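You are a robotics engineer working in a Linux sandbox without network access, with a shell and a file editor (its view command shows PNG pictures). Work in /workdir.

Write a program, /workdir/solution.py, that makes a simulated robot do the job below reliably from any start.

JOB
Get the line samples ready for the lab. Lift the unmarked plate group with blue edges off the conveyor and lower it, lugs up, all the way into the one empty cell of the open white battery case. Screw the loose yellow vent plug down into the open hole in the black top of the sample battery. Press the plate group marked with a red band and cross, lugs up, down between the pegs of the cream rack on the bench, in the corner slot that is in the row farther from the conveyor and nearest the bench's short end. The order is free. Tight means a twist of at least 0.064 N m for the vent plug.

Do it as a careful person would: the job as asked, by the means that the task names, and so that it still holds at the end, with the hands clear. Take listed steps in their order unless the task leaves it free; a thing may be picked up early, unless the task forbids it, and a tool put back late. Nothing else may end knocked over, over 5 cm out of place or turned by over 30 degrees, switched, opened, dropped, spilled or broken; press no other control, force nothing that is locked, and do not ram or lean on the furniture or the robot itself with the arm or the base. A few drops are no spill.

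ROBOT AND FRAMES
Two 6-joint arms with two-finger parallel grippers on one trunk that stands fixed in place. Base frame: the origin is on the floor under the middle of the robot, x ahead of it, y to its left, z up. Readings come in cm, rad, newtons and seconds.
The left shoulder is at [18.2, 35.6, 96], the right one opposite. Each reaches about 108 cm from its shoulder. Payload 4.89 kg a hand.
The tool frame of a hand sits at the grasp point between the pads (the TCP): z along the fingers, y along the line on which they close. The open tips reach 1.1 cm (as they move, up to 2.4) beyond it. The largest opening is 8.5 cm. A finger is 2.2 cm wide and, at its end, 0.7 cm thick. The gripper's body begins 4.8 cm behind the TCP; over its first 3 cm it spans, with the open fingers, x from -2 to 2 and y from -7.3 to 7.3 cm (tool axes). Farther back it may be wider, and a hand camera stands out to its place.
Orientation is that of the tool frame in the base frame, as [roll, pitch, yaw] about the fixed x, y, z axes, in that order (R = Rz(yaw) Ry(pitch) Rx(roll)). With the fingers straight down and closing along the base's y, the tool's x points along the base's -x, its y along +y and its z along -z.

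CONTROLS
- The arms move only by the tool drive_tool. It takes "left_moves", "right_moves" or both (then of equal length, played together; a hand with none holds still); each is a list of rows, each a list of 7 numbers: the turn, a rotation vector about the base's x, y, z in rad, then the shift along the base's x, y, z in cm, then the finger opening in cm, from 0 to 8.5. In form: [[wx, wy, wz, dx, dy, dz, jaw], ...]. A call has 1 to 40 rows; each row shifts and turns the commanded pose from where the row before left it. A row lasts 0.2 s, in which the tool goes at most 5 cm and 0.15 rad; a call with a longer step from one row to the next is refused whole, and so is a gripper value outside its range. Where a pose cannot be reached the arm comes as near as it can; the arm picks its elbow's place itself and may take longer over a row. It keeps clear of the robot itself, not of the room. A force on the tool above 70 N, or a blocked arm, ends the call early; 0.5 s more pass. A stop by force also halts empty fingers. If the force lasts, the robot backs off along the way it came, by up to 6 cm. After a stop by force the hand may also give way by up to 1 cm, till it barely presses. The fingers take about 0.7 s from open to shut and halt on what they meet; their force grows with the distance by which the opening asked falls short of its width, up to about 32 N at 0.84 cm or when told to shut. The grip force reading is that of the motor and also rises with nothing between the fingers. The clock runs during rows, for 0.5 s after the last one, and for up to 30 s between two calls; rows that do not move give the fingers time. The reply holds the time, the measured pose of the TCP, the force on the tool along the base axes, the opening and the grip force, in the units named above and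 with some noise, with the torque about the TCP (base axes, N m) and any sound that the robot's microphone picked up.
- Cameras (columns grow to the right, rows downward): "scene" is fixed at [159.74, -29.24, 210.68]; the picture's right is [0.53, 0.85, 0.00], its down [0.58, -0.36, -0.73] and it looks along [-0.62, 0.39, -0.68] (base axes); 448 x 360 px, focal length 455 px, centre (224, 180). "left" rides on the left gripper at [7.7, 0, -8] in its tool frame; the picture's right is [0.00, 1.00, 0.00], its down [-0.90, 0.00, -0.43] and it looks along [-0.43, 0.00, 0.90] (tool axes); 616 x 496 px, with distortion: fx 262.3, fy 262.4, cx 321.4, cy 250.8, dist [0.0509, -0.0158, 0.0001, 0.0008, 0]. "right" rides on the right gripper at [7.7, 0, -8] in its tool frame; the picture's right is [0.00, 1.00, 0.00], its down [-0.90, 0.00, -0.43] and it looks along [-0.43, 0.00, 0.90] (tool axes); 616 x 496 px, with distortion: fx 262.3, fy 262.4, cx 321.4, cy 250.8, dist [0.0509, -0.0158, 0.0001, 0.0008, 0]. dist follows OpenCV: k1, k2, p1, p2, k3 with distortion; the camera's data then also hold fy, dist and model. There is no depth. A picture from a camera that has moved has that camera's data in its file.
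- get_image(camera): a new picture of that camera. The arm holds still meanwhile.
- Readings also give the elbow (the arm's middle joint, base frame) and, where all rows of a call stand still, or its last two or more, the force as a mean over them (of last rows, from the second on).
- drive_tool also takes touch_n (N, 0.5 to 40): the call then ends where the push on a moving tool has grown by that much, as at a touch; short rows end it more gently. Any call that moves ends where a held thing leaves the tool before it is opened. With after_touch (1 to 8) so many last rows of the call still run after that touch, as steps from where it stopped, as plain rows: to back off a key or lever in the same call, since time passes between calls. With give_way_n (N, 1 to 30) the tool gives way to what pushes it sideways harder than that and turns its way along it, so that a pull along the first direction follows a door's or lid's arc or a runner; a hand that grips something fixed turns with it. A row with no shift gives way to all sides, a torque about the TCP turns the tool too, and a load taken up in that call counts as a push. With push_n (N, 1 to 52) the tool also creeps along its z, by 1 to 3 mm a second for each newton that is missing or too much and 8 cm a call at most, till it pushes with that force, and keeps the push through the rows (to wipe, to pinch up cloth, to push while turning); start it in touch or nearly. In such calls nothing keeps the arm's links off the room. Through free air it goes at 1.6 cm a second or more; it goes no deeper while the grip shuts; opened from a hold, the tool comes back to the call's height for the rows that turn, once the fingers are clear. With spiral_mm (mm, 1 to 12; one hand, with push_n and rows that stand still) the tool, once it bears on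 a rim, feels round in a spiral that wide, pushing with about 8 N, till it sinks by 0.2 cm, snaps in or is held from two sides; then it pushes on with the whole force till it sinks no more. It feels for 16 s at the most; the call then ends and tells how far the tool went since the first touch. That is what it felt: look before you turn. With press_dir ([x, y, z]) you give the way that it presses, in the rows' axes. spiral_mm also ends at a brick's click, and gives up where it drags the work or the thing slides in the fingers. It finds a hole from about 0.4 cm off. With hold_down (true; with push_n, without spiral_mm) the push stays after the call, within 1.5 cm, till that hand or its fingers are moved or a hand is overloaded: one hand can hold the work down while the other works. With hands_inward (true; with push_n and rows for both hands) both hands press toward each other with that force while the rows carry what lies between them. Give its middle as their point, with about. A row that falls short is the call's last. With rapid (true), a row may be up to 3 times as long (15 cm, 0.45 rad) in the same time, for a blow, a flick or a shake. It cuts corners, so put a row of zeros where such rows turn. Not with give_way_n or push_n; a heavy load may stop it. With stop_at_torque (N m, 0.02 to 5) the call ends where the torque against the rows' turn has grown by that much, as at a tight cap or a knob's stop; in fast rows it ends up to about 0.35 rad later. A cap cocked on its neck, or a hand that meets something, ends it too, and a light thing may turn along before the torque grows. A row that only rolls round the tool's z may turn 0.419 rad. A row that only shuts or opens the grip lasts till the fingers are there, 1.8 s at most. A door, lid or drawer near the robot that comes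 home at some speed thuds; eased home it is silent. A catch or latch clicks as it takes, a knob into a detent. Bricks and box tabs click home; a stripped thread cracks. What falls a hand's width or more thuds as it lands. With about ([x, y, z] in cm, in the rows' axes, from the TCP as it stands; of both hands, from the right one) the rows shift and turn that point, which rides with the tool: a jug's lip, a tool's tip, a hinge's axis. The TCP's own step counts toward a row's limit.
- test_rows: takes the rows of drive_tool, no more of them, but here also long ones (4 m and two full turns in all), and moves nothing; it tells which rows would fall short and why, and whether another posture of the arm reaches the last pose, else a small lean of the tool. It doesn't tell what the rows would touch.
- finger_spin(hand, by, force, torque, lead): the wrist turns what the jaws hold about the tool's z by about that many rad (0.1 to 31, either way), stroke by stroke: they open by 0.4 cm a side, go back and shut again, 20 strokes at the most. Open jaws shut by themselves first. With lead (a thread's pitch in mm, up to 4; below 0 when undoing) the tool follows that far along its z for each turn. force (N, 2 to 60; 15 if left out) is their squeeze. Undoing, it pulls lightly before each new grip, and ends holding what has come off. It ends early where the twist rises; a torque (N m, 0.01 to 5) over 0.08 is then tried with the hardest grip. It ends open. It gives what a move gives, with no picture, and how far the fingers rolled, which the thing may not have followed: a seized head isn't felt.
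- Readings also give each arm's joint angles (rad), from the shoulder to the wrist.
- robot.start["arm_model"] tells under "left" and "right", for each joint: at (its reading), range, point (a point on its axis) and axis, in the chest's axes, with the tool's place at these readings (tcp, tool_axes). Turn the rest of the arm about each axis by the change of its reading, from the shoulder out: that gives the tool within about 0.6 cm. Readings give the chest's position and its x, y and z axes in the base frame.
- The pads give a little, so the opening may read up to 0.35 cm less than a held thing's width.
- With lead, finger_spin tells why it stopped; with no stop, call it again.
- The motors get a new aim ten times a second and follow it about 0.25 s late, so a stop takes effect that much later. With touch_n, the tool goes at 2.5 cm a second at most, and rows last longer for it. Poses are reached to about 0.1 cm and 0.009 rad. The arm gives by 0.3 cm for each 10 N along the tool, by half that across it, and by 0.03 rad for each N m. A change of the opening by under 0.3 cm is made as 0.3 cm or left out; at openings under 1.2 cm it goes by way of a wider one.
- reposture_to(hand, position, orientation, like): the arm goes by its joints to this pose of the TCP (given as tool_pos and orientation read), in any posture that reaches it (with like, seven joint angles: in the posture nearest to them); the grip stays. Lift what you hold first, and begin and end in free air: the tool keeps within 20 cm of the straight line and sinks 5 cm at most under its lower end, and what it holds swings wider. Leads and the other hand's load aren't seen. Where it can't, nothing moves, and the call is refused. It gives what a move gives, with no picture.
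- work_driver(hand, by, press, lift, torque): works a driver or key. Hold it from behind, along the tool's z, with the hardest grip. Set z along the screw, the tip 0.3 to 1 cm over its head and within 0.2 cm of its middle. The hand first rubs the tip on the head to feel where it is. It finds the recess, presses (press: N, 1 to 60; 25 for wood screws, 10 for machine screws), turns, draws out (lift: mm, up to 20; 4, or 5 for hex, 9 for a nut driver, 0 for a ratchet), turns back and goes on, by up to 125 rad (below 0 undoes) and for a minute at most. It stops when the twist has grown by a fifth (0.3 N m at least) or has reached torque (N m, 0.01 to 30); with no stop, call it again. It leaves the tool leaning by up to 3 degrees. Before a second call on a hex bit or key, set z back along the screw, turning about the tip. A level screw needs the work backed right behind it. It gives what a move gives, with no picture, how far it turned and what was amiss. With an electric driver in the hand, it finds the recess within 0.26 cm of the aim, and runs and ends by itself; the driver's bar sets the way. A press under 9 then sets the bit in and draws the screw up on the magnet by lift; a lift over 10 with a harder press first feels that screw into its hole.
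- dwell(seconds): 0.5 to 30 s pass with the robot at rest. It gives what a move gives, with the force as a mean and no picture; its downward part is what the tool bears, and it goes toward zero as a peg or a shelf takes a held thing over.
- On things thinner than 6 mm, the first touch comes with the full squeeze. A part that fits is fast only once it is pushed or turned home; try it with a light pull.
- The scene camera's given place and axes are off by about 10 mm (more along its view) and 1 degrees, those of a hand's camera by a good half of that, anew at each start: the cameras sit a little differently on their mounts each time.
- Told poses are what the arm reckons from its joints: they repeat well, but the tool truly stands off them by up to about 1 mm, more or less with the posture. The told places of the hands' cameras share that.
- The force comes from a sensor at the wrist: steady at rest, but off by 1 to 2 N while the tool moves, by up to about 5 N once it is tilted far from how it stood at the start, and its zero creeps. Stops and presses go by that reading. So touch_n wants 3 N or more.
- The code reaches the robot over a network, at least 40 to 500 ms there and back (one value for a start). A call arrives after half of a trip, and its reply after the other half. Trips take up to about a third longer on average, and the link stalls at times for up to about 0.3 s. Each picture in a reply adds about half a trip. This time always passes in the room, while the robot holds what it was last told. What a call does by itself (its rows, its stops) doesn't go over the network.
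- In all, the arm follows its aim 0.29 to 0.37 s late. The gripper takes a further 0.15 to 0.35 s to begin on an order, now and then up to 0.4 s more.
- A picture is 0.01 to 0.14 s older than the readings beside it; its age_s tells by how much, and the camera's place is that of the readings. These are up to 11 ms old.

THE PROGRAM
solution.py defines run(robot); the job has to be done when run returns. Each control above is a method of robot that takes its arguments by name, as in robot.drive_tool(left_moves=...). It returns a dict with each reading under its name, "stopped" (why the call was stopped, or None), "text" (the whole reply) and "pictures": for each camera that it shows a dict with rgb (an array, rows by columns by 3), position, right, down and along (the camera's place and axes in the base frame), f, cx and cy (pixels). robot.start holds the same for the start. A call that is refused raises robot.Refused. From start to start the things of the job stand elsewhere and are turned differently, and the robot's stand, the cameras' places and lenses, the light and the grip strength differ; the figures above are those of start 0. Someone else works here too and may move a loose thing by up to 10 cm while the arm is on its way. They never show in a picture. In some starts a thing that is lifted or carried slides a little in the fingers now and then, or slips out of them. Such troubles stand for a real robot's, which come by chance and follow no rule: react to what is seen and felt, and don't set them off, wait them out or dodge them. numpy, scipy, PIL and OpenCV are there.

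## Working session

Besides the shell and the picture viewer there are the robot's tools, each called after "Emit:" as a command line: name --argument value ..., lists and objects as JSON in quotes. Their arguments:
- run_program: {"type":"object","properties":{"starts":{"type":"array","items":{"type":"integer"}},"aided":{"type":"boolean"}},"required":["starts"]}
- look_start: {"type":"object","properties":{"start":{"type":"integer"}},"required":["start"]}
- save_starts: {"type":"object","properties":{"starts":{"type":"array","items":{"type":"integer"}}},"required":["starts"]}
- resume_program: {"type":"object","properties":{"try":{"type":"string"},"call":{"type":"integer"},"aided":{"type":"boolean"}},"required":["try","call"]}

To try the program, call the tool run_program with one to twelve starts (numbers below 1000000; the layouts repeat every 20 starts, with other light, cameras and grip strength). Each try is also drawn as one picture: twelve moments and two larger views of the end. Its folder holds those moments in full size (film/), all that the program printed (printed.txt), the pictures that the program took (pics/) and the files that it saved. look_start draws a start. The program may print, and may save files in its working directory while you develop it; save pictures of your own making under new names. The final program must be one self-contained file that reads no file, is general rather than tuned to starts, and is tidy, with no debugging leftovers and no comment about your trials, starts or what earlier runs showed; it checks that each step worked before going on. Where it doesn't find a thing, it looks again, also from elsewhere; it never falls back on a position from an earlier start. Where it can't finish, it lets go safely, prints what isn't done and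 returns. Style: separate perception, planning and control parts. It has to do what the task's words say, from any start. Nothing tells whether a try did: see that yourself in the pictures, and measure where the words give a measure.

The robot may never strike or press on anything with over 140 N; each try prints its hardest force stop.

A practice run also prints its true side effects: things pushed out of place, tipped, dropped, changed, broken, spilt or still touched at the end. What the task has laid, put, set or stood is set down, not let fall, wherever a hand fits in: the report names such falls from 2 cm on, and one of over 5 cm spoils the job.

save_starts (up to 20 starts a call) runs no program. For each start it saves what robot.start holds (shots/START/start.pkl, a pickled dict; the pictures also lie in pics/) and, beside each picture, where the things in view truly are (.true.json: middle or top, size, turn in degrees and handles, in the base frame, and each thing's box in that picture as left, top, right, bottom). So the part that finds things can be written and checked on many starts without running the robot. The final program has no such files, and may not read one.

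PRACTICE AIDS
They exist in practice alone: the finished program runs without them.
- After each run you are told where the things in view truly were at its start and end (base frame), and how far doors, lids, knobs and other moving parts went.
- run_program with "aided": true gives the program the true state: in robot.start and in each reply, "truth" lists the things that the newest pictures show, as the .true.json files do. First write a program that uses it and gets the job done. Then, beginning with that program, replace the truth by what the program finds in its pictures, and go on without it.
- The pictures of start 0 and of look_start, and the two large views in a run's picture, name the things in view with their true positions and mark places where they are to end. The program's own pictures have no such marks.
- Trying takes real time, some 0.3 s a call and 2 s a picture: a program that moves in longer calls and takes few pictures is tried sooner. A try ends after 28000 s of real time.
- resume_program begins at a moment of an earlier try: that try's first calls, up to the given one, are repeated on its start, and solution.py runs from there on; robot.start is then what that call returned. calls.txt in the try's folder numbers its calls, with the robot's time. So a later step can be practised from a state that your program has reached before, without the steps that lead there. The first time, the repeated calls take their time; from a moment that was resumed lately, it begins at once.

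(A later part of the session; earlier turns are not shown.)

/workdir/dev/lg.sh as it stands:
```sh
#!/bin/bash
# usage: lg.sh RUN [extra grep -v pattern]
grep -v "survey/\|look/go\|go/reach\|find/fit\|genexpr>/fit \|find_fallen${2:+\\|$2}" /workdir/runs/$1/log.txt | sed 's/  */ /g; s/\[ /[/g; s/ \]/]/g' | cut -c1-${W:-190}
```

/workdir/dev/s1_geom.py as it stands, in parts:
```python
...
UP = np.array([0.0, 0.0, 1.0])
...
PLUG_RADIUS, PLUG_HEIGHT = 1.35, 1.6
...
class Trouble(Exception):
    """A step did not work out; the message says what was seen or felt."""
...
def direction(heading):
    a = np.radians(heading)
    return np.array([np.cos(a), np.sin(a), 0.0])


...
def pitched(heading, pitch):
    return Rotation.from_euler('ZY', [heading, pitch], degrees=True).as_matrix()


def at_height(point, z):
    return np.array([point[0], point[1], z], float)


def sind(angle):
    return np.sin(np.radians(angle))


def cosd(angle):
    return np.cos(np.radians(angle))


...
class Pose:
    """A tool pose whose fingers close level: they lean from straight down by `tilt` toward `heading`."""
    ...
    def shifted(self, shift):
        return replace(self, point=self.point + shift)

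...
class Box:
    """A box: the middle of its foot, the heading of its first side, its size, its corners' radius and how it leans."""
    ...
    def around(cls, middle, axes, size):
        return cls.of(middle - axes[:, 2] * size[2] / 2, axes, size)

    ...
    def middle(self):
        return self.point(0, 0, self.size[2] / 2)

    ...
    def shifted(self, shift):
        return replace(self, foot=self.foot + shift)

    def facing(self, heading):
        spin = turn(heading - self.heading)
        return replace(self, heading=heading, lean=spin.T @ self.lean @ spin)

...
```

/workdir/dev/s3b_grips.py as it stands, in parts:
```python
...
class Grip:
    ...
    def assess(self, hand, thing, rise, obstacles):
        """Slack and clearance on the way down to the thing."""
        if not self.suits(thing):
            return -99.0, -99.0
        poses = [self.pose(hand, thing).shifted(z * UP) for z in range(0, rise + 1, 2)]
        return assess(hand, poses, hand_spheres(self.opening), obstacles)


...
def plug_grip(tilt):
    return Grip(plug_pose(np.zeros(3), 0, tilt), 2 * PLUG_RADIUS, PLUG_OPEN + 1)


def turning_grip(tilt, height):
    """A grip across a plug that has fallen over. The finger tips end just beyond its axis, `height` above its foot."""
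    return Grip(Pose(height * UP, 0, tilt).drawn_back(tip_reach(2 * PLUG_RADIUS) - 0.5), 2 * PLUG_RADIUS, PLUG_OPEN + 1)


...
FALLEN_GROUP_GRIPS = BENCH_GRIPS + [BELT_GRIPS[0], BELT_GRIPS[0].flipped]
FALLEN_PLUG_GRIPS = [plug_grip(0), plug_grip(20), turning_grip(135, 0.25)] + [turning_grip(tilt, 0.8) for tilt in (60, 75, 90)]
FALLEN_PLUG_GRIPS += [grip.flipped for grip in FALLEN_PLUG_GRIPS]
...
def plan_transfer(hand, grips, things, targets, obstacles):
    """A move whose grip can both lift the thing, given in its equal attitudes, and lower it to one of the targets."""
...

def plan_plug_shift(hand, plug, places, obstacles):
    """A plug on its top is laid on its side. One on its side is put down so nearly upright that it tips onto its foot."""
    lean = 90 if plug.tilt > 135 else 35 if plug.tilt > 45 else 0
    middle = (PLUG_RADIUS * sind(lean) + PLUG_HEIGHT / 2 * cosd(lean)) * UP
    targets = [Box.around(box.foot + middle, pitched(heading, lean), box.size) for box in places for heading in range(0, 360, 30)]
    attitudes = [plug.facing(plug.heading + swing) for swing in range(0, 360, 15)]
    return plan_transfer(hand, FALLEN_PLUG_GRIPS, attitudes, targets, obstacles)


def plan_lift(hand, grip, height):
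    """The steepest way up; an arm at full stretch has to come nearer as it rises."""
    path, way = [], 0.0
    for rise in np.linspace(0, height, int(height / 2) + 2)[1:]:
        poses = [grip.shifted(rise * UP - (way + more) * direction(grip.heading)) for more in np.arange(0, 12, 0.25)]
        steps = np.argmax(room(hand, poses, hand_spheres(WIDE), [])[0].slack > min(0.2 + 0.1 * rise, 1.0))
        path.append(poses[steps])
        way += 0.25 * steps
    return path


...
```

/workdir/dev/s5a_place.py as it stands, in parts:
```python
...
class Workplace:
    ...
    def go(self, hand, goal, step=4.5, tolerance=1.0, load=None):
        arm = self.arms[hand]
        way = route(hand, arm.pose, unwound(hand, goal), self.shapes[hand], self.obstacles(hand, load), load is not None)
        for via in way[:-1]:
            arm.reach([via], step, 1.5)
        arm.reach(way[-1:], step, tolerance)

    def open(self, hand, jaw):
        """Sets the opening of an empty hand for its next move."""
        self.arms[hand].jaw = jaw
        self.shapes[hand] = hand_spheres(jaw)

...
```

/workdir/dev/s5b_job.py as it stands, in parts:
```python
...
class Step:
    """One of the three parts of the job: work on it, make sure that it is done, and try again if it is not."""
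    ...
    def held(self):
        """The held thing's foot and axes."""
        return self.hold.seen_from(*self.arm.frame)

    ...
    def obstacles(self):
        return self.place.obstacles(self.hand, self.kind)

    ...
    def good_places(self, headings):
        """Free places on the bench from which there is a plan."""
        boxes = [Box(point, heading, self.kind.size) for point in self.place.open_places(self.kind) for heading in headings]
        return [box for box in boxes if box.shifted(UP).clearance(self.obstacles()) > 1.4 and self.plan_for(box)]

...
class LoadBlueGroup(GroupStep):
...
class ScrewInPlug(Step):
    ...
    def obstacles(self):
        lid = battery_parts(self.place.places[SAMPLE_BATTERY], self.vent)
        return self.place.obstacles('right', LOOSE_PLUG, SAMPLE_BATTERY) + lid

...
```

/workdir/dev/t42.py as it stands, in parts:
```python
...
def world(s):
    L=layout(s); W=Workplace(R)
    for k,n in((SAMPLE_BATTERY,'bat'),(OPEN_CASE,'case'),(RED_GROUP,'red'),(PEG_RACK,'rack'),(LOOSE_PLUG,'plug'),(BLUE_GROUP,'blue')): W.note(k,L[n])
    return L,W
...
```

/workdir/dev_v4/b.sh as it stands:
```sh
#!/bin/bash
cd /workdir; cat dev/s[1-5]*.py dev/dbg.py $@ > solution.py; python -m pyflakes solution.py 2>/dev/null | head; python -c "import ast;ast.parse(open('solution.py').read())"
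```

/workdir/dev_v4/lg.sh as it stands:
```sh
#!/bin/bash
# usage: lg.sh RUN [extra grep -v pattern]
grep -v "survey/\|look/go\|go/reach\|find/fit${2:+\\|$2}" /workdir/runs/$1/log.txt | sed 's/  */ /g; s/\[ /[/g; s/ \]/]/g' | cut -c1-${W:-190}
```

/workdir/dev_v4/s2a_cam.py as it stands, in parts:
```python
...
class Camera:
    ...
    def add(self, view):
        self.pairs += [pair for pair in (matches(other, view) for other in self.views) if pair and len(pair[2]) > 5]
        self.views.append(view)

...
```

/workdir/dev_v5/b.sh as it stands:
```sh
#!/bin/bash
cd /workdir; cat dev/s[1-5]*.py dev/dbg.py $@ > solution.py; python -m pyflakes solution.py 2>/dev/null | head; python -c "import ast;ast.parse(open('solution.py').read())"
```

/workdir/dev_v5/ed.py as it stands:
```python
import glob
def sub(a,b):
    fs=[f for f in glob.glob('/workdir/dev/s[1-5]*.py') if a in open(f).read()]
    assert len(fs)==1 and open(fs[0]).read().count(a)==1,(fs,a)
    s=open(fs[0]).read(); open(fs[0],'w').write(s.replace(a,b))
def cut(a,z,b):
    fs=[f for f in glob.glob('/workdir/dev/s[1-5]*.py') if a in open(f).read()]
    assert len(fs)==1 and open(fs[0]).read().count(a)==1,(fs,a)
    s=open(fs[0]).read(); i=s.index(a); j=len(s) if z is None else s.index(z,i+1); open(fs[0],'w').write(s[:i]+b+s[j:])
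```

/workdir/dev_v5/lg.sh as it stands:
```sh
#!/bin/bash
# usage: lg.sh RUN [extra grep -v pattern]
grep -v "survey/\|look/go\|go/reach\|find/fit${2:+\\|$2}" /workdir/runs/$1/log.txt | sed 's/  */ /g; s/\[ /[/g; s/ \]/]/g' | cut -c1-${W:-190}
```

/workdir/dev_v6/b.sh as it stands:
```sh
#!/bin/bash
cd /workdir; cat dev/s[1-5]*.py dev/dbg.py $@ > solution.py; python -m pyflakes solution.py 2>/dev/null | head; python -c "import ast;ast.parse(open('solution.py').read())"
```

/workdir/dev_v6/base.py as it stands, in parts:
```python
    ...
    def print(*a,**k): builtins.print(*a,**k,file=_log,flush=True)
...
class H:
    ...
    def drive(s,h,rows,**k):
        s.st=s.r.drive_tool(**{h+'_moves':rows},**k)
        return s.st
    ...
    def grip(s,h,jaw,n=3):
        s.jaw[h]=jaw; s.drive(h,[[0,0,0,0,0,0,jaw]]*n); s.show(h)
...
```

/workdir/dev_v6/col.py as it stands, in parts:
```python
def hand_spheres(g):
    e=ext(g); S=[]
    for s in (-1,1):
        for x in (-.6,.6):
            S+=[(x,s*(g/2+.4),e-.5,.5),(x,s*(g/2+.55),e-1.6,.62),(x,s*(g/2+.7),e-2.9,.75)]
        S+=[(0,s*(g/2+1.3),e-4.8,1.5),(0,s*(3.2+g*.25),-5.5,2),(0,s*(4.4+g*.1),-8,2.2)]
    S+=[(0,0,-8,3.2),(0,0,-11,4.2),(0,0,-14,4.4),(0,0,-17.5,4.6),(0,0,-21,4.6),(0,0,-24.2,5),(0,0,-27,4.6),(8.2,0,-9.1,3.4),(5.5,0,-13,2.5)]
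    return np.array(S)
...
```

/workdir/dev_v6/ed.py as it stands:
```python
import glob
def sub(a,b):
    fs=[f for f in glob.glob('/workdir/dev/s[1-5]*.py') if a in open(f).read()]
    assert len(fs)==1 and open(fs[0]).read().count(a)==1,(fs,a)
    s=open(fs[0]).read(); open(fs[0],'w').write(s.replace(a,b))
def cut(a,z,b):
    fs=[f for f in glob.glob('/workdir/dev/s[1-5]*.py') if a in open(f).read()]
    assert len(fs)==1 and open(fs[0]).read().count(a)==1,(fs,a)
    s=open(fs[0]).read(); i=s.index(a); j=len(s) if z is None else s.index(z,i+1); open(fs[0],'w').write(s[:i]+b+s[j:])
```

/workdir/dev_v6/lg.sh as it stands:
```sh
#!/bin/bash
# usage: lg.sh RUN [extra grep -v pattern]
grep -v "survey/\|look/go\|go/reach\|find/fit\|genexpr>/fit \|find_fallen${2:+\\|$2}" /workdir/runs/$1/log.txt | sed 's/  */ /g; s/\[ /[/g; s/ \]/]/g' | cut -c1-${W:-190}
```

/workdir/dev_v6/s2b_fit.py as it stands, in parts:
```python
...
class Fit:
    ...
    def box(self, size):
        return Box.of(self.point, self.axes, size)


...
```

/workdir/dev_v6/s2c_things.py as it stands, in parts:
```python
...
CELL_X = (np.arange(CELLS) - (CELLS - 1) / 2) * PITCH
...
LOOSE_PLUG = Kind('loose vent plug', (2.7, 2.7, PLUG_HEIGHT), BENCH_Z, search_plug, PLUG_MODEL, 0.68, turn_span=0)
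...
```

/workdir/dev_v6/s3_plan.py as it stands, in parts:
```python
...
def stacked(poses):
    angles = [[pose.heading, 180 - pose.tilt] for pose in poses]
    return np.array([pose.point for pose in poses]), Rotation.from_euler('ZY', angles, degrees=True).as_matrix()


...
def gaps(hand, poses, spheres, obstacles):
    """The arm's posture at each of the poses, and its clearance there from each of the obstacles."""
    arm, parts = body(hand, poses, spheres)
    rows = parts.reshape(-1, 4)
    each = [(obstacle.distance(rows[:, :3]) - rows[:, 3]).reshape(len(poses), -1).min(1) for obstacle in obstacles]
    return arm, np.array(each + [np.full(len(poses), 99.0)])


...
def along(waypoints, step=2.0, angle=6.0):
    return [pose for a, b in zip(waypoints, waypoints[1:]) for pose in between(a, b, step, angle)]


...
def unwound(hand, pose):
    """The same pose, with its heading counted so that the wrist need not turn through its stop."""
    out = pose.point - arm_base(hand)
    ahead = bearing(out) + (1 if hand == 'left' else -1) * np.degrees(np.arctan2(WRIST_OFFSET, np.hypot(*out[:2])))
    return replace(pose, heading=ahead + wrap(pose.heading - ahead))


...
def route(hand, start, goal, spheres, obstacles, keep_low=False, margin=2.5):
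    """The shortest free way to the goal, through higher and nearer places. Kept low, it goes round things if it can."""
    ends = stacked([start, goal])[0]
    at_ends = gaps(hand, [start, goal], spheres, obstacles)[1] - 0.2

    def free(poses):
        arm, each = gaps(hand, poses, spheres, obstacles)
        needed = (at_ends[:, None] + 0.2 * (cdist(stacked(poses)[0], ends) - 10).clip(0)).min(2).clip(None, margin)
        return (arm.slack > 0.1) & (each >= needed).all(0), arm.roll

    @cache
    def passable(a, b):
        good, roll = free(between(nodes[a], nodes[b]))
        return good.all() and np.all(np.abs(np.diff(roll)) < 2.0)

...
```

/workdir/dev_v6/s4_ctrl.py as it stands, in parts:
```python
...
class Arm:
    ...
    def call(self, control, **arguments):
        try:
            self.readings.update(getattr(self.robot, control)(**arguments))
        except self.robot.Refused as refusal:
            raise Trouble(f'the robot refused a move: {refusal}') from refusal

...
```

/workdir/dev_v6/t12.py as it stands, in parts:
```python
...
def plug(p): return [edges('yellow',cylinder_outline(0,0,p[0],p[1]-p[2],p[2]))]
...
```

```bash
cd /workdir; cat > dev/t43.py <<'EOF'
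exec(open('dev/t42.py').read().split("def one")[0])
for s,u,v,h in [(3, -19, 12, 58),(15, -15, 11, 83),(16, -11, 4, -71),(12, -23, 19, 163)]:
    L,W=world(s); st=ScrewInPlug(W); st.vent=CELL_X[0]; obs=st.obstacles(); P=st.good_places([0])
    print(s,[(round((b.foot-L['slot'].foot)@U),round((b.foot-L['slot'].foot)@V)) for b in P])
    b=Box.around(at_height(L['slot'].foot+u*U+v*V,91.35),pitched(h,90),LOOSE_PLUG.size)
    T=[Box.around(x.foot+1.43*UP,pitched(hh,35),x.size) for x in P for hh in range(0,360,30)]
    for g in FALLEN_PLUG_GRIPS:
        a=[g.assess('right',b.facing(b.heading+w),8,obs) for w in (0,180)]
        print('  ',g.local.heading,g.local.tilt,np.array(a).ravel(),sum(r[0]>.5 and r[1]>.3 for r in (g.assess('right',t,10,obs) for t in T)))
EOF
python dev/t43.py | grep -v " -\?\(0\|20\|135\) \["
```

```text
3 [(-26, 17), (-19, 15), (-18, 18)]
   0 60 [  8.38  -3.8   -5.56 -28.34] 14
   0 75 [ 14.63  -1.12 -99.   -31.33] 10
   0 90 [ 21.42   1.58 -99.   -28.44] 0
   180 -60 [  8.38  -3.8   -5.56 -28.34] 14
   180 -75 [ 14.63  -2.49 -99.   -31.33] 9
   180 -90 [ 21.42  -1.89   2.86 -28.44] 6
15 [(-27, 10), (-28, 19), (-20, 15)]
   0 60 [  7.78  -5.68  -8.3  -28.34] 17
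   0 75 [ 12.04  -3.88 -99.   -31.33] 12
   0 90 [ 16.52  -1.92 -99.   -32.34] 0
   180 -60 [  7.78  -6.88  -8.3  -28.34] 20
   180 -75 [ 12.04  -5.7  -99.   -31.33] 11
   180 -90 [ 16.52  -4.06 -99.   -32.34] 6
16 [(-20, 1), (-20, 14), (-16, 11)]
   0 60 [ 13.21  -1.28 -99.   -28.34] 28
   0 75 [ 12.35  -1.27 -99.   -31.33] 19
   0 90 [ 11.37  -1.12 -99.   -32.34] 0
   180 -60 [ 13.21  -1.28 -99.   -28.34] 36
   180 -75 [ 12.35  -1.27 -99.   -31.33] 21
   180 -90 [ 11.37  -1.12 -99.   -32.34] 9
12 [(-19, 3), (-29, 15), (-29, 3)]
   0 60 [ 33.44  -4.13 -99.   -29.27] 28
   0 75 [ 28.89  -2.06 -99.   -30.21] 18
   0 90 [ 24.09   0.75   5.68 -30.78] 0
   180 -60 [ 33.44  -4.13 -99.   -29.27] 30
   180 -75 [ 28.89  -2.64 -99.   -30.21] 17
   180 -90 [ 24.09  -2.8  -99.   -30.78] 11
```

```bash
cd /workdir; cat > /tmp/e.py <<'EOF'
exec(open('/workdir/dev/ed.py').read())
sub('else 35 if plug.tilt > 45 else 0','else 42 if plug.tilt > 45 else 0')
EOF
python /tmp/e.py; export OMP_NUM_THREADS=1; for m in plugside; do echo $m; timeout 250 python dev/t42.py $m 2; done
cat > dev/x3.py <<'EOF'


# injected drops (practice only)
_rng=np.random.default_rng(); _done=set(); DROP=('red','loo')
_carry=Step.carry
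def carry(self,goal):
    k=self.kind.name[:3]
    if k in DROP and k not in _done:
        _done.add(k); a=self.arm; p=self.place
        if k=='loo':
            low=self.way_up[0].shifted(3*UP); low=unwound('right',Pose(low.point,_rng.uniform(40,80),_rng.choice([50,55,-30])))
            p.go('right',low); a.jaw=6.0; a.shift(2*UP*0+.01); a.grip(6.0); a.grip(0)
        else:
            way=route(self.hand,a.pose,unwound(self.hand,goal),p.shapes[self.hand],p.obstacles(self.hand,self.kind),True)
            P=along([a.pose]+way,2.5,6); n=max(2,int(len(P)*(_rng.uniform(.55,1) if k=='blu' else _rng.uniform(.15,1))))
            pts,ax=stacked([a.pose]+P[:n]); turns=Rotation.from_matrix(ax[1:]@ax[:-1].transpose(0,2,1)).as_rotvec()
            rows=np.c_[turns,np.diff(pts,axis=0),np.zeros(n)]
            roll=_rng.choice([-1,1])*.1*direction(P[n-1].heading)*ROLL
            rows=np.vstack([rows,[[*roll,0,0,0,0]]*3])
            for f in range(0,len(rows),40): a.call('drive_tool',**{self.hand+'_moves':rows[f:f+40].tolist()})
            a.grip(6.0); a.shift(3*UP); a.grip(0); a.drive(np.array([-roll]*3),np.zeros((3,3)))
        print('DROP',k,self.held()[0].round(1)); raise Trouble('dropped')
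    _carry(self,goal)
ROLL=1
Step.carry=carry
_tr=Workplace.trace
def trace(self,hand,kind,foot):
    _tr(self,hand,kind,foot); b=self.places.get(kind)
    nm={'red':'red-crossed plate group','blu':'plate group','loo':'vent plug'}[kind.name[:3]]
    T=[(t['centre'],t['yaw'],t['tilt']) for t in _st['truth'] if t['name']==nm]
    print('TRACE',None if b is None else (b.middle.round(1),round(b.heading),round(b.tilt)),'true',sorted(T,key=lambda t:abs(t[0][2]-108.2))[-1:])
Workplace.trace=trace
_sh=Step.shift
def shift(self,m):
    print('SHIFT',self.kind.name[:3],'path' if m.path else 'air','tilt %.0f->%.0f'%(m.thing.tilt,m.target.tilt),m.thing.middle.round(),m.target.middle.round(),'grip',m.grip.local.heading,m.grip.local.tilt,m.grip.opening); _sh(self,m)
Step.shift=shift
LoadBlueGroup.complete=lambda self:True
EOF
dev/b.sh dev/x3.py
```

```text
plugside
Counter({'aside ok': 33, 'STUCK': 7}) max time 7
[(1, -12, 10, 147), (9, -14, 6, -29), (14, -13, 17, -102), (15, -15, 11, 83), (16, -11, 4, -71), (17, -11, 9, 133), (18, -6, 8, -152)]
```

Emit:
run_program --starts '[0,3,6,13]' --aided true

```text
start 0: the program ran to its end; ended at 498 s after 222 calls; force stops 0; side effects: vent plug tipped; picture: runs/030_start0/film.png
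truly, at the start (base frame, cm): plate group middle [107.5, 61.2, 99.5], turned 45.0 degrees; dry sample battery middle [80.9, -18.7, 99.6], turned 54.0 degrees; red-crossed plate group middle [42.5, 4.3, 97.5], turned 45.0 degrees; fourth rack slot top [82.7, 5.7, 90.8], turned 45.0 degrees; vent plug middle [70.4, -13.8, 108.2], turned 54.0 degrees; vent plug middle [74.1, -16.5, 108.2], turned 54.0 degrees; white plate group middle [60.7, 12.6, 97.9], turned 135.0 degrees; vent plug middle [62.9, 2.1, 90.8], turned 45.0 degrees; vent plug middle [77.8, -19.1, 108.2], turned 54.0 degrees; white plate group middle [63.9, 15.8, 97.9], turned 135.0 degrees
truly, at the end (base frame, cm): plate group middle [107.5, 61.2, 99.5], turned 45.0 degrees; dry sample battery middle [80.9, -18.7, 99.6], turned 54.0 degrees; red-crossed plate group middle [82.6, 5.7, 98.3], turned 45.0 degrees; fourth rack slot top [82.7, 5.7, 90.8], turned 45.0 degrees
truly, parts that move: top bench drawer slides from 0 (shut) to 380 (open) mm: 0 at the start, 0 to 0 on the way, 0 at the end
DROP loo [64.1  3.1 93.5]
Trying to screw the vent plug into the sample battery: dropped.
TRACE (array([67.5,  7.5, 90.8]), 0, 180) true [([67.4, 7.5, 90.8], -54.0, 180)]
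Trying to screw the vent plug into the sample battery: no grip reaches the loose vent plug as it stands or lies.
Trying to screw the vent plug into the sample battery: no grip reaches the loose vent plug as it stands or lies.
Trying to screw the vent plug into the sample battery: no grip reaches the loose vent plug as it stands or lies.
Trying to screw the vent plug into the sample battery: no grip reaches the loose vent plug as it stands or lies.
DROP red [ 65.1  -2.1 102.6]
Trying to press the red-marked plate group into the rack: dropped.
TRACE (array([67.1, -4. , 97.4]), 45, 0) true [([67.0, -4.0, 97.5], 45.0, 0)]
SHIFT red path tilt 0->0 [67. -4. 97.] [63. -8. 97.] grip 90 0.0 3.0
Trying to screw the vent plug into the sample battery: no grip reaches the loose vent plug as it stands or lies.
Trying to screw the vent plug into the sample battery: no grip reaches the loose vent plug as it stands or lies.
Trying to screw the vent plug into the sample battery: no grip reaches the loose vent plug as it stands or lies.
Trying to screw the vent plug into the sample battery: no grip reaches the loose vent plug as it stands or lies.
Trying to screw the vent plug into the sample battery: no grip reaches the loose vent plug as it stands or lies.
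Not done: screw the vent plug into the sample battery.

start 3: the program ran to its end; ended at 440 s after 156 calls; force stops 1, the hardest at 82 N; side effects: none; picture: runs/030_start3/film.png
truly, at the start (base frame, cm): plate group middle [100.4, 61.2, 99.5], turned 45.0 degrees; dry sample battery middle [70.5, -19.2, 99.6], turned -105.0 degrees; red-crossed plate group middle [36.5, 5.4, 97.5], turned 45.0 degrees; fourth rack slot top [75.7, 5.6, 90.8], turned 45.0 degrees; vent plug middle [64.5, -15.3, 108.2], turned -105.0 degrees; vent plug middle [68.9, -16.5, 108.2], turned -105.0 degrees; vent plug middle [73.3, -17.7, 108.2], turned -105.0 degrees; white plate group middle [54.7, 13.6, 97.9], turned 135.0 degrees
truly, at the end (base frame, cm): plate group middle [100.4, 61.2, 99.5], turned 45.0 degrees; dry sample battery middle [70.5, -19.2, 99.6], turned -105.0 degrees; red-crossed plate group middle [75.7, 5.6, 98.3], turned 45.0 degrees; fourth rack slot top [75.7, 5.6, 90.8], turned 45.0 degrees; vent plug middle [60.1, -14.0, 108.2], turned 4.0 degrees; vent plug middle [64.5, -15.2, 108.2], turned -105.0 degrees; vent plug middle [68.9, -16.4, 108.2], turned -105.0 degrees
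truly, parts that move: top bench drawer slides from 0 (shut) to 380 (open) mm: 0 at the start, 0 to 0 on the way, 0 at the end
Trying to screw the vent plug into the sample battery: the right hand stopped in row 11 (right hand): the force on the tool passed its limit at 82 N (the readings are from after the stop); the commanded pose is now the measured one.
DROP red [ 41.2   0.7 102.6]
Trying to press the red-marked plate group into the rack: dropped.
TRACE (array([38.2,  1. , 97.5]), 58, 0) true [([38.3, 0.8, 97.5], 57.0, 0)]
The job is done.

start 6: the program ran to its end; ended at 382 s after 154 calls; force stops 0; side effects: none; picture: runs/030_start6/film.png
truly, at the start (base frame, cm): plate group middle [104.0, 57.7, 99.5], turned 45.0 degrees; dry sample battery middle [81.0, -21.7, 99.6], turned -134.0 degrees; red-crossed plate group middle [39.7, 1.5, 97.5], turned 45.0 degrees; fourth rack slot top [79.2, 2.1, 90.8], turned 45.0 degrees; white plate group middle [57.9, 9.8, 97.9], turned 135.0 degrees; vent plug middle [59.4, -1.4, 90.8], turned 45.0 degrees; white plate group middle [61.1, 13.0, 97.9], turned 135.0 degrees; vent plug middle [77.7, -15.3, 108.2], turned -134.0 degrees
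truly, at the end (base frame, cm): plate group middle [104.0, 57.7, 99.5], turned 45.0 degrees; dry sample battery middle [81.0, -21.7, 99.6], turned -134.0 degrees; red-crossed plate group middle [79.1, 2.0, 98.3], turned 45.0 degrees; fourth rack slot top [79.2, 2.1, 90.8], turned 45.0 degrees
truly, parts that move: tamper foot slides from 0 (shut) to 28 (open) mm: -0 at the start, -0 to -0 on the way, -0 at the end; slat belt slides from 0 (shut) to 520 (open) mm: -0 at the start, -0 to -0 on the way, -0 at the end
DROP loo [61.  -0.  93.9]
Trying to screw the vent plug into the sample battery: dropped.
TRACE (array([62. ,  0.5, 90.8]), 0, 0) true [([62.0, 0.5, 90.8], -28.0, 0)]
DROP red [ 64.6  -2.6 102.7]
Trying to press the red-marked plate group into the rack: dropped.
TRACE (array([62.3, -1. , 97.4]), 38, 0) true [([62.3, -1.0, 97.5], 38.0, 0)]
The job is done.

start 13: the program ran to its end; ended at 416 s after 168 calls; force stops 0; side effects: none; picture: runs/030_start13/film.png
truly, at the start (base frame, cm): plate group middle [104.0, 57.7, 99.5], turned 45.0 degrees; dry sample battery middle [77.1, -30.9, 99.6], turned -21.0 degrees; red-crossed plate group middle [40.1, 1.9, 97.5], turned 45.0 degrees; fourth rack slot top [79.2, 2.1, 90.8], turned 45.0 degrees; tamper foot middle [74.0, 86.5, 110.5], slid to -0.0 (shut 0.0, open 2.8)
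truly, at the end (base frame, cm): plate group middle [104.0, 57.7, 99.5], turned 45.0 degrees; dry sample battery middle [77.1, -30.9, 99.6], turned -21.0 degrees; red-crossed plate group middle [79.1, 2.0, 98.3], turned 46.0 degrees; fourth rack slot top [79.2, 2.1, 90.8], turned 45.0 degrees; vent plug middle [71.1, -40.8, 108.2], turned 111.0 degrees; vent plug middle [72.7, -36.5, 108.2], turned -21.0 degrees; vent plug middle [74.3, -32.3, 108.2], turned -21.0 degrees
truly, parts that move: tamper foot slides from 0 (shut) to 28 (open) mm: -0 at the start, -0 to -0 on the way, -0 at the end; slat belt slides from 0 (shut) to 520 (open) mm: -0 at the start, -0 to -0 on the way, -0 at the end; top bench drawer slides from 0 (shut) to 380 (open) mm: 0 at the start, 0 to 0 on the way, 0 at the end
DROP loo [60.8  0.1 94. ]
Trying to screw the vent plug into the sample battery: dropped.
TRACE (array([61.5,  1.6, 90.9]), 0, 0) true [([61.5, 1.6, 90.8], 62.0, 0)]
DROP red [ 55.1  -5.1 102.6]
Trying to press the red-marked plate group into the rack: dropped.
TRACE (array([49.1,  4. , 91.7]), 42, 96) true [([48.9, 4.0, 91.9], 50.0, 90)]
SHIFT red path tilt 92->1 [49.  4. 92.] [56. -2. 98.] grip -90 45.0 3.0
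The job is done.
```

```bash
cd /workdir; grep -B3 -m1 "passed its limit" runs/030_start3/log.txt | sed 's/  */ /g' | cut -c1-170; W=150 dev/lg.sh 030_start13 | grep -A12 "SHIFT"; W=150 dev/lg.sh 030_start0 | grep -A10 "SHIFT"
```

```text
#39 108 r take/meets/shift [55.81 2.18 92.63] 122/5.0 F [-0.6 -0.4 0.1] T [ 0.05 -0.11 -0.01] g 4.72 0.1 {'touch_n': 6} 
#40 110 r bring/take/grip [55.81 2.18 92.62] 122/5.0 F [-0.8 -0.4 0.3] T [ 0.05 -0.13 -0.01] g 2.65 43.7 
#41 116 r bring/lift/move [ 55.86 2.26 113.59] 121/5.0 F [-1.1 -0.7 -0.3] T [ 0.12 -0.15 -0.04] g 2.65 43.7 
#42 119 r go/reach/move [55.41 3. 99.81] 64/-19.3 F [ 0. -1.5 5.5] T [ 0.49 -0.24 -0.02] g 2.65 43.9 stopped in row 11 (right hand): the force on the tool passed its limi
PRINT SHIFT red path tilt 92->1 [49. 4. 92.] [56. -2. 98.] grip -90 45.0 3.0
 fit confirm/fit [42] [54.4 -0.62 91.98] -130.4 pitch -1.5 moved [0.04 -0.03 0.3] 0.68/0.64/119 ERR red-cross [-0.04 0.01 0.37] -0.4 tilt 90
#139 353 r take/meets/shift [39.42 6.57 92.61] 140/-46.8 F [0.4 -0.6 1.4] T [0.14 0.14 0.1] g 3.08 0.0 {'touch_n': 6} 
#140 355 r shift/take/grip [39.4 6.57 92.62] 140/-46.8 F [-0.2 -1.3 1.8] T [0.1 0.33 0.13] g 1.21 30.6 
#141 365 r shift/shift/move [52.09 -3.92 106.78] 140/34.6 F [-1.3 -1.9 -7.3] T [0.04 0.16 -0.15] g 1.21 31.1 {'touch_n': 30} 
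#142 367 r shift/shift/move [54.32 -5.82 106.6] 140/44.5 F [-2. -1.1 -7.8] T [0.24 0.02 -0.14] g 1.21 31.1 {'touch_n': 30} 
#143 369 r shift/let_go/grip [54.39 -5.86 106.61] 140/45.1 F [-0.6 -0.9 -1.6] T [0.2 0.03 -0.19] g 2.95 0.1 
#144 371 r let_go/back_off/move [54.3 -5.76 111.56] 140/44.4 F [-0.5 -1.4 -2.] T [0.3 0.08 -0.23] g 2.95 0.0 
 fit refit/fit [43, 44] [56.07 -1.72 90.03] 50.3 pitch -0.1 moved [0.29 0.3 -0.09] 0.77/0.65/292 ERR red-cross [0.02 -0.04 0.08] 0.3 tilt 0
 fit confirm/fit [45] [55.99 -1.75 90.13] 50.9 pitch 0.2 moved [-0.08 0.04 0.1] 0.67/0.59/136 ERR red-cross [-0.02 -0.04 0.18] 0.9 tilt 0
#151 383 r take/meets/shift [56.16 -1.39 101.07] 50/20.0 F [-0.5 0.1 0.3] T [-0.03 -0.07 -0.04] g 6.97 0.1 {'touch_n': 6} 
#152 385 r work/take/grip [56.23 -1.46 101.09] 50/20.0 F [0.1 -0.5 0.] T [0. -0.12 -0.07] g 3.89 30.0 
#153 388 r work/lift/move [56.29 -1.45 110.48] 50/20.0 F [-0.3 0. -12.3] T [0.03 -0.11 -0.05] g 3.89 30.3 
PRINT SHIFT red path tilt 0->0 [67. -4. 97.] [63. -8. 97.] grip 90 0.0 3.0
 fit confirm/fit [50] [67.03 -3.99 89.89] 45.4 pitch 0.2 moved [-0. 0.04 -0.] 0.82/0.74/125 ERR red-cross [0.05 -0.02 -0.06] 0.4 tilt 0
#136 324 r take/meets/shift [63.98 -6.94 106.31] 135/-0.6 F [-0.2 0.5 0.3] T [-0.07 -0.06 -0.01] g 3.1 0.1 {'touch_n': 6} 
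#137 326 r shift/take/grip [63.96 -6.94 106.31] 135/-0.6 F [-1.3 -0.3 0.6] T [-0.05 -0.03 0.03] g 1.19 32.2 
#138 329 r shift/shift/move [59.95 -11.12 106.31] 135/-0.5 F [3.9 2.9 0.4] T [-0.06 -0.01 0.08] g 1.19 31.5 {'touch_n': 30} 
#139 331 r shift/let_go/grip [59.82 -11.25 106.25] 135/0.0 F [0.8 -0.1 -0.2] T [0.03 0.1 0.] g 2.95 0.0 
#140 333 r let_go/back_off/move [60. -11.11 111.32] 135/-0.7 F [0.8 0.7 -0.3] T [-0.09 0.08 -0.01] g 2.95 0.1 
 fit refit/fit [51, 52] [62.99 -8.26 89.83] 45.6 pitch 0.4 moved [-0.12 -0.08 -0.06] 0.75/0.65/286 ERR red-cross [0.08 -0.08 -0.12] -0.4 tilt 0
 fit confirm/fit [53] [62.99 -8.26 90.13] 46.0 pitch 0.4 moved [0. -0. 0.3] 0.75/0.29/74 ERR red-cross [0.08 -0.08 0.18] -0.0 tilt 0
#147 349 r take/meets/shift [62.77 -8.35 102.57] -134/-34.8 F [1.3 -0.3 1.2] T [-0.04 0.18 0.06] g 4.75 0.0 {'touch_n': 6} 
#148 351 r work/take/grip [62.85 -8.4 102.58] -134/-34.9 F [-0.1 -1.7 2.] T [-0.04 0.28 0.19] g 3.82 31.4 
```

```bash
cd /workdir; cat > /tmp/e.py <<'EOF'
exec(open('/workdir/dev/ed.py').read())
cut('''def plan_plug_shift(''','''def plan_lift(''','''def plan_plug_shift(hand, plug, places, obstacles):
    """A plug on its top is laid on its side, and one on its side is put down so nearly upright that it tips onto its
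    foot. Where there is no room for that, it is only taken to a more open place."""
    attitudes = [plug.facing(plug.heading + swing) for swing in range(0, 360, 15)]
    for lean in (90, 180) if plug.tilt > 135 else (42, 90) if plug.tilt > 45 else (0,):
        middle = (PLUG_RADIUS * sind(lean) + PLUG_HEIGHT / 2 * abs(cosd(lean))) * UP
        targets = [Box.around(box.foot + middle, pitched(heading, lean), box.size) for box in places for heading in range(0, 360, 30)]
        if move := plan_transfer(hand, FALLEN_PLUG_GRIPS, attitudes, targets, obstacles):
            return move
    return None


''')
sub('''[plug_grip(0), plug_grip(20), turning_grip(135, 0.25)] + [turning_grip(tilt, 0.8) for tilt in (60, 75, 90)]''',
'''[plug_grip(0), turning_grip(135, 0.25)] + [turning_grip(tilt, 0.8) for tilt in (60, 75, 90, 180)]''')
sub('''    at_ends = gaps(hand, [start, goal], spheres, obstacles)[1] - 0.2
''','''    at_ends = gaps(hand, [start, goal], spheres, obstacles)[1] - 0.2
    if at_ends[:, 1].min() < -1.2:
        raise Trouble(f'something stands where the {hand} hand has to go')
''')
s=open('dev/x3.py').read()
a=s.index("            low=self"); b=s.index("        else:")
s=s[:a]+'''            C=[unwound('right',Pose(self.way_up[0].point+z*UP+at_height(_rng.normal(0,2,3),0),h,t)) for z in (2,3,4) for h in range(0,360,15) for t in (80,-80)]
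            C=[c for c in C if min(assess('right',[c],hand_spheres(6),self.obstacles()))>.6]; low=C[_rng.integers(min(len(C),6))]
            p.go('right',low); a.grip(6.0); a.shift(2*UP); a.grip(0)
'''+s[b:]
s=s.replace("ROLL=1","ROLL=1.6").replace("_rng.uniform(.15,1)","_rng.uniform(.1,.7)")
open('dev/x3.py','w').write(s)
EOF
python /tmp/e.py; export OMP_NUM_THREADS=1; for m in plugside plugdown; do echo $m; timeout 250 python dev/t42.py $m 2; done; dev/b.sh dev/x3.py
```

```text
plugside
Counter({'aside ok': 33, 'STUCK': 7}) max time 5
[(1, -12, 10, 147), (9, -14, 6, -29), (14, -13, 17, -102), (15, -15, 11, 83), (16, -11, 4, -71), (17, -11, 9, 133), (18, -6, 8, -152)]
plugdown
Counter({'aside aside ok': 35, 'STUCK': 3, 'aside aside aside aside LOOP': 1, 'aside aside aside ok': 1}) max time 16
[(1, -12, 10, 0), (9, -14, 6, 0), (17, -11, 9, 0), (17, -23, 18, 0)]
```

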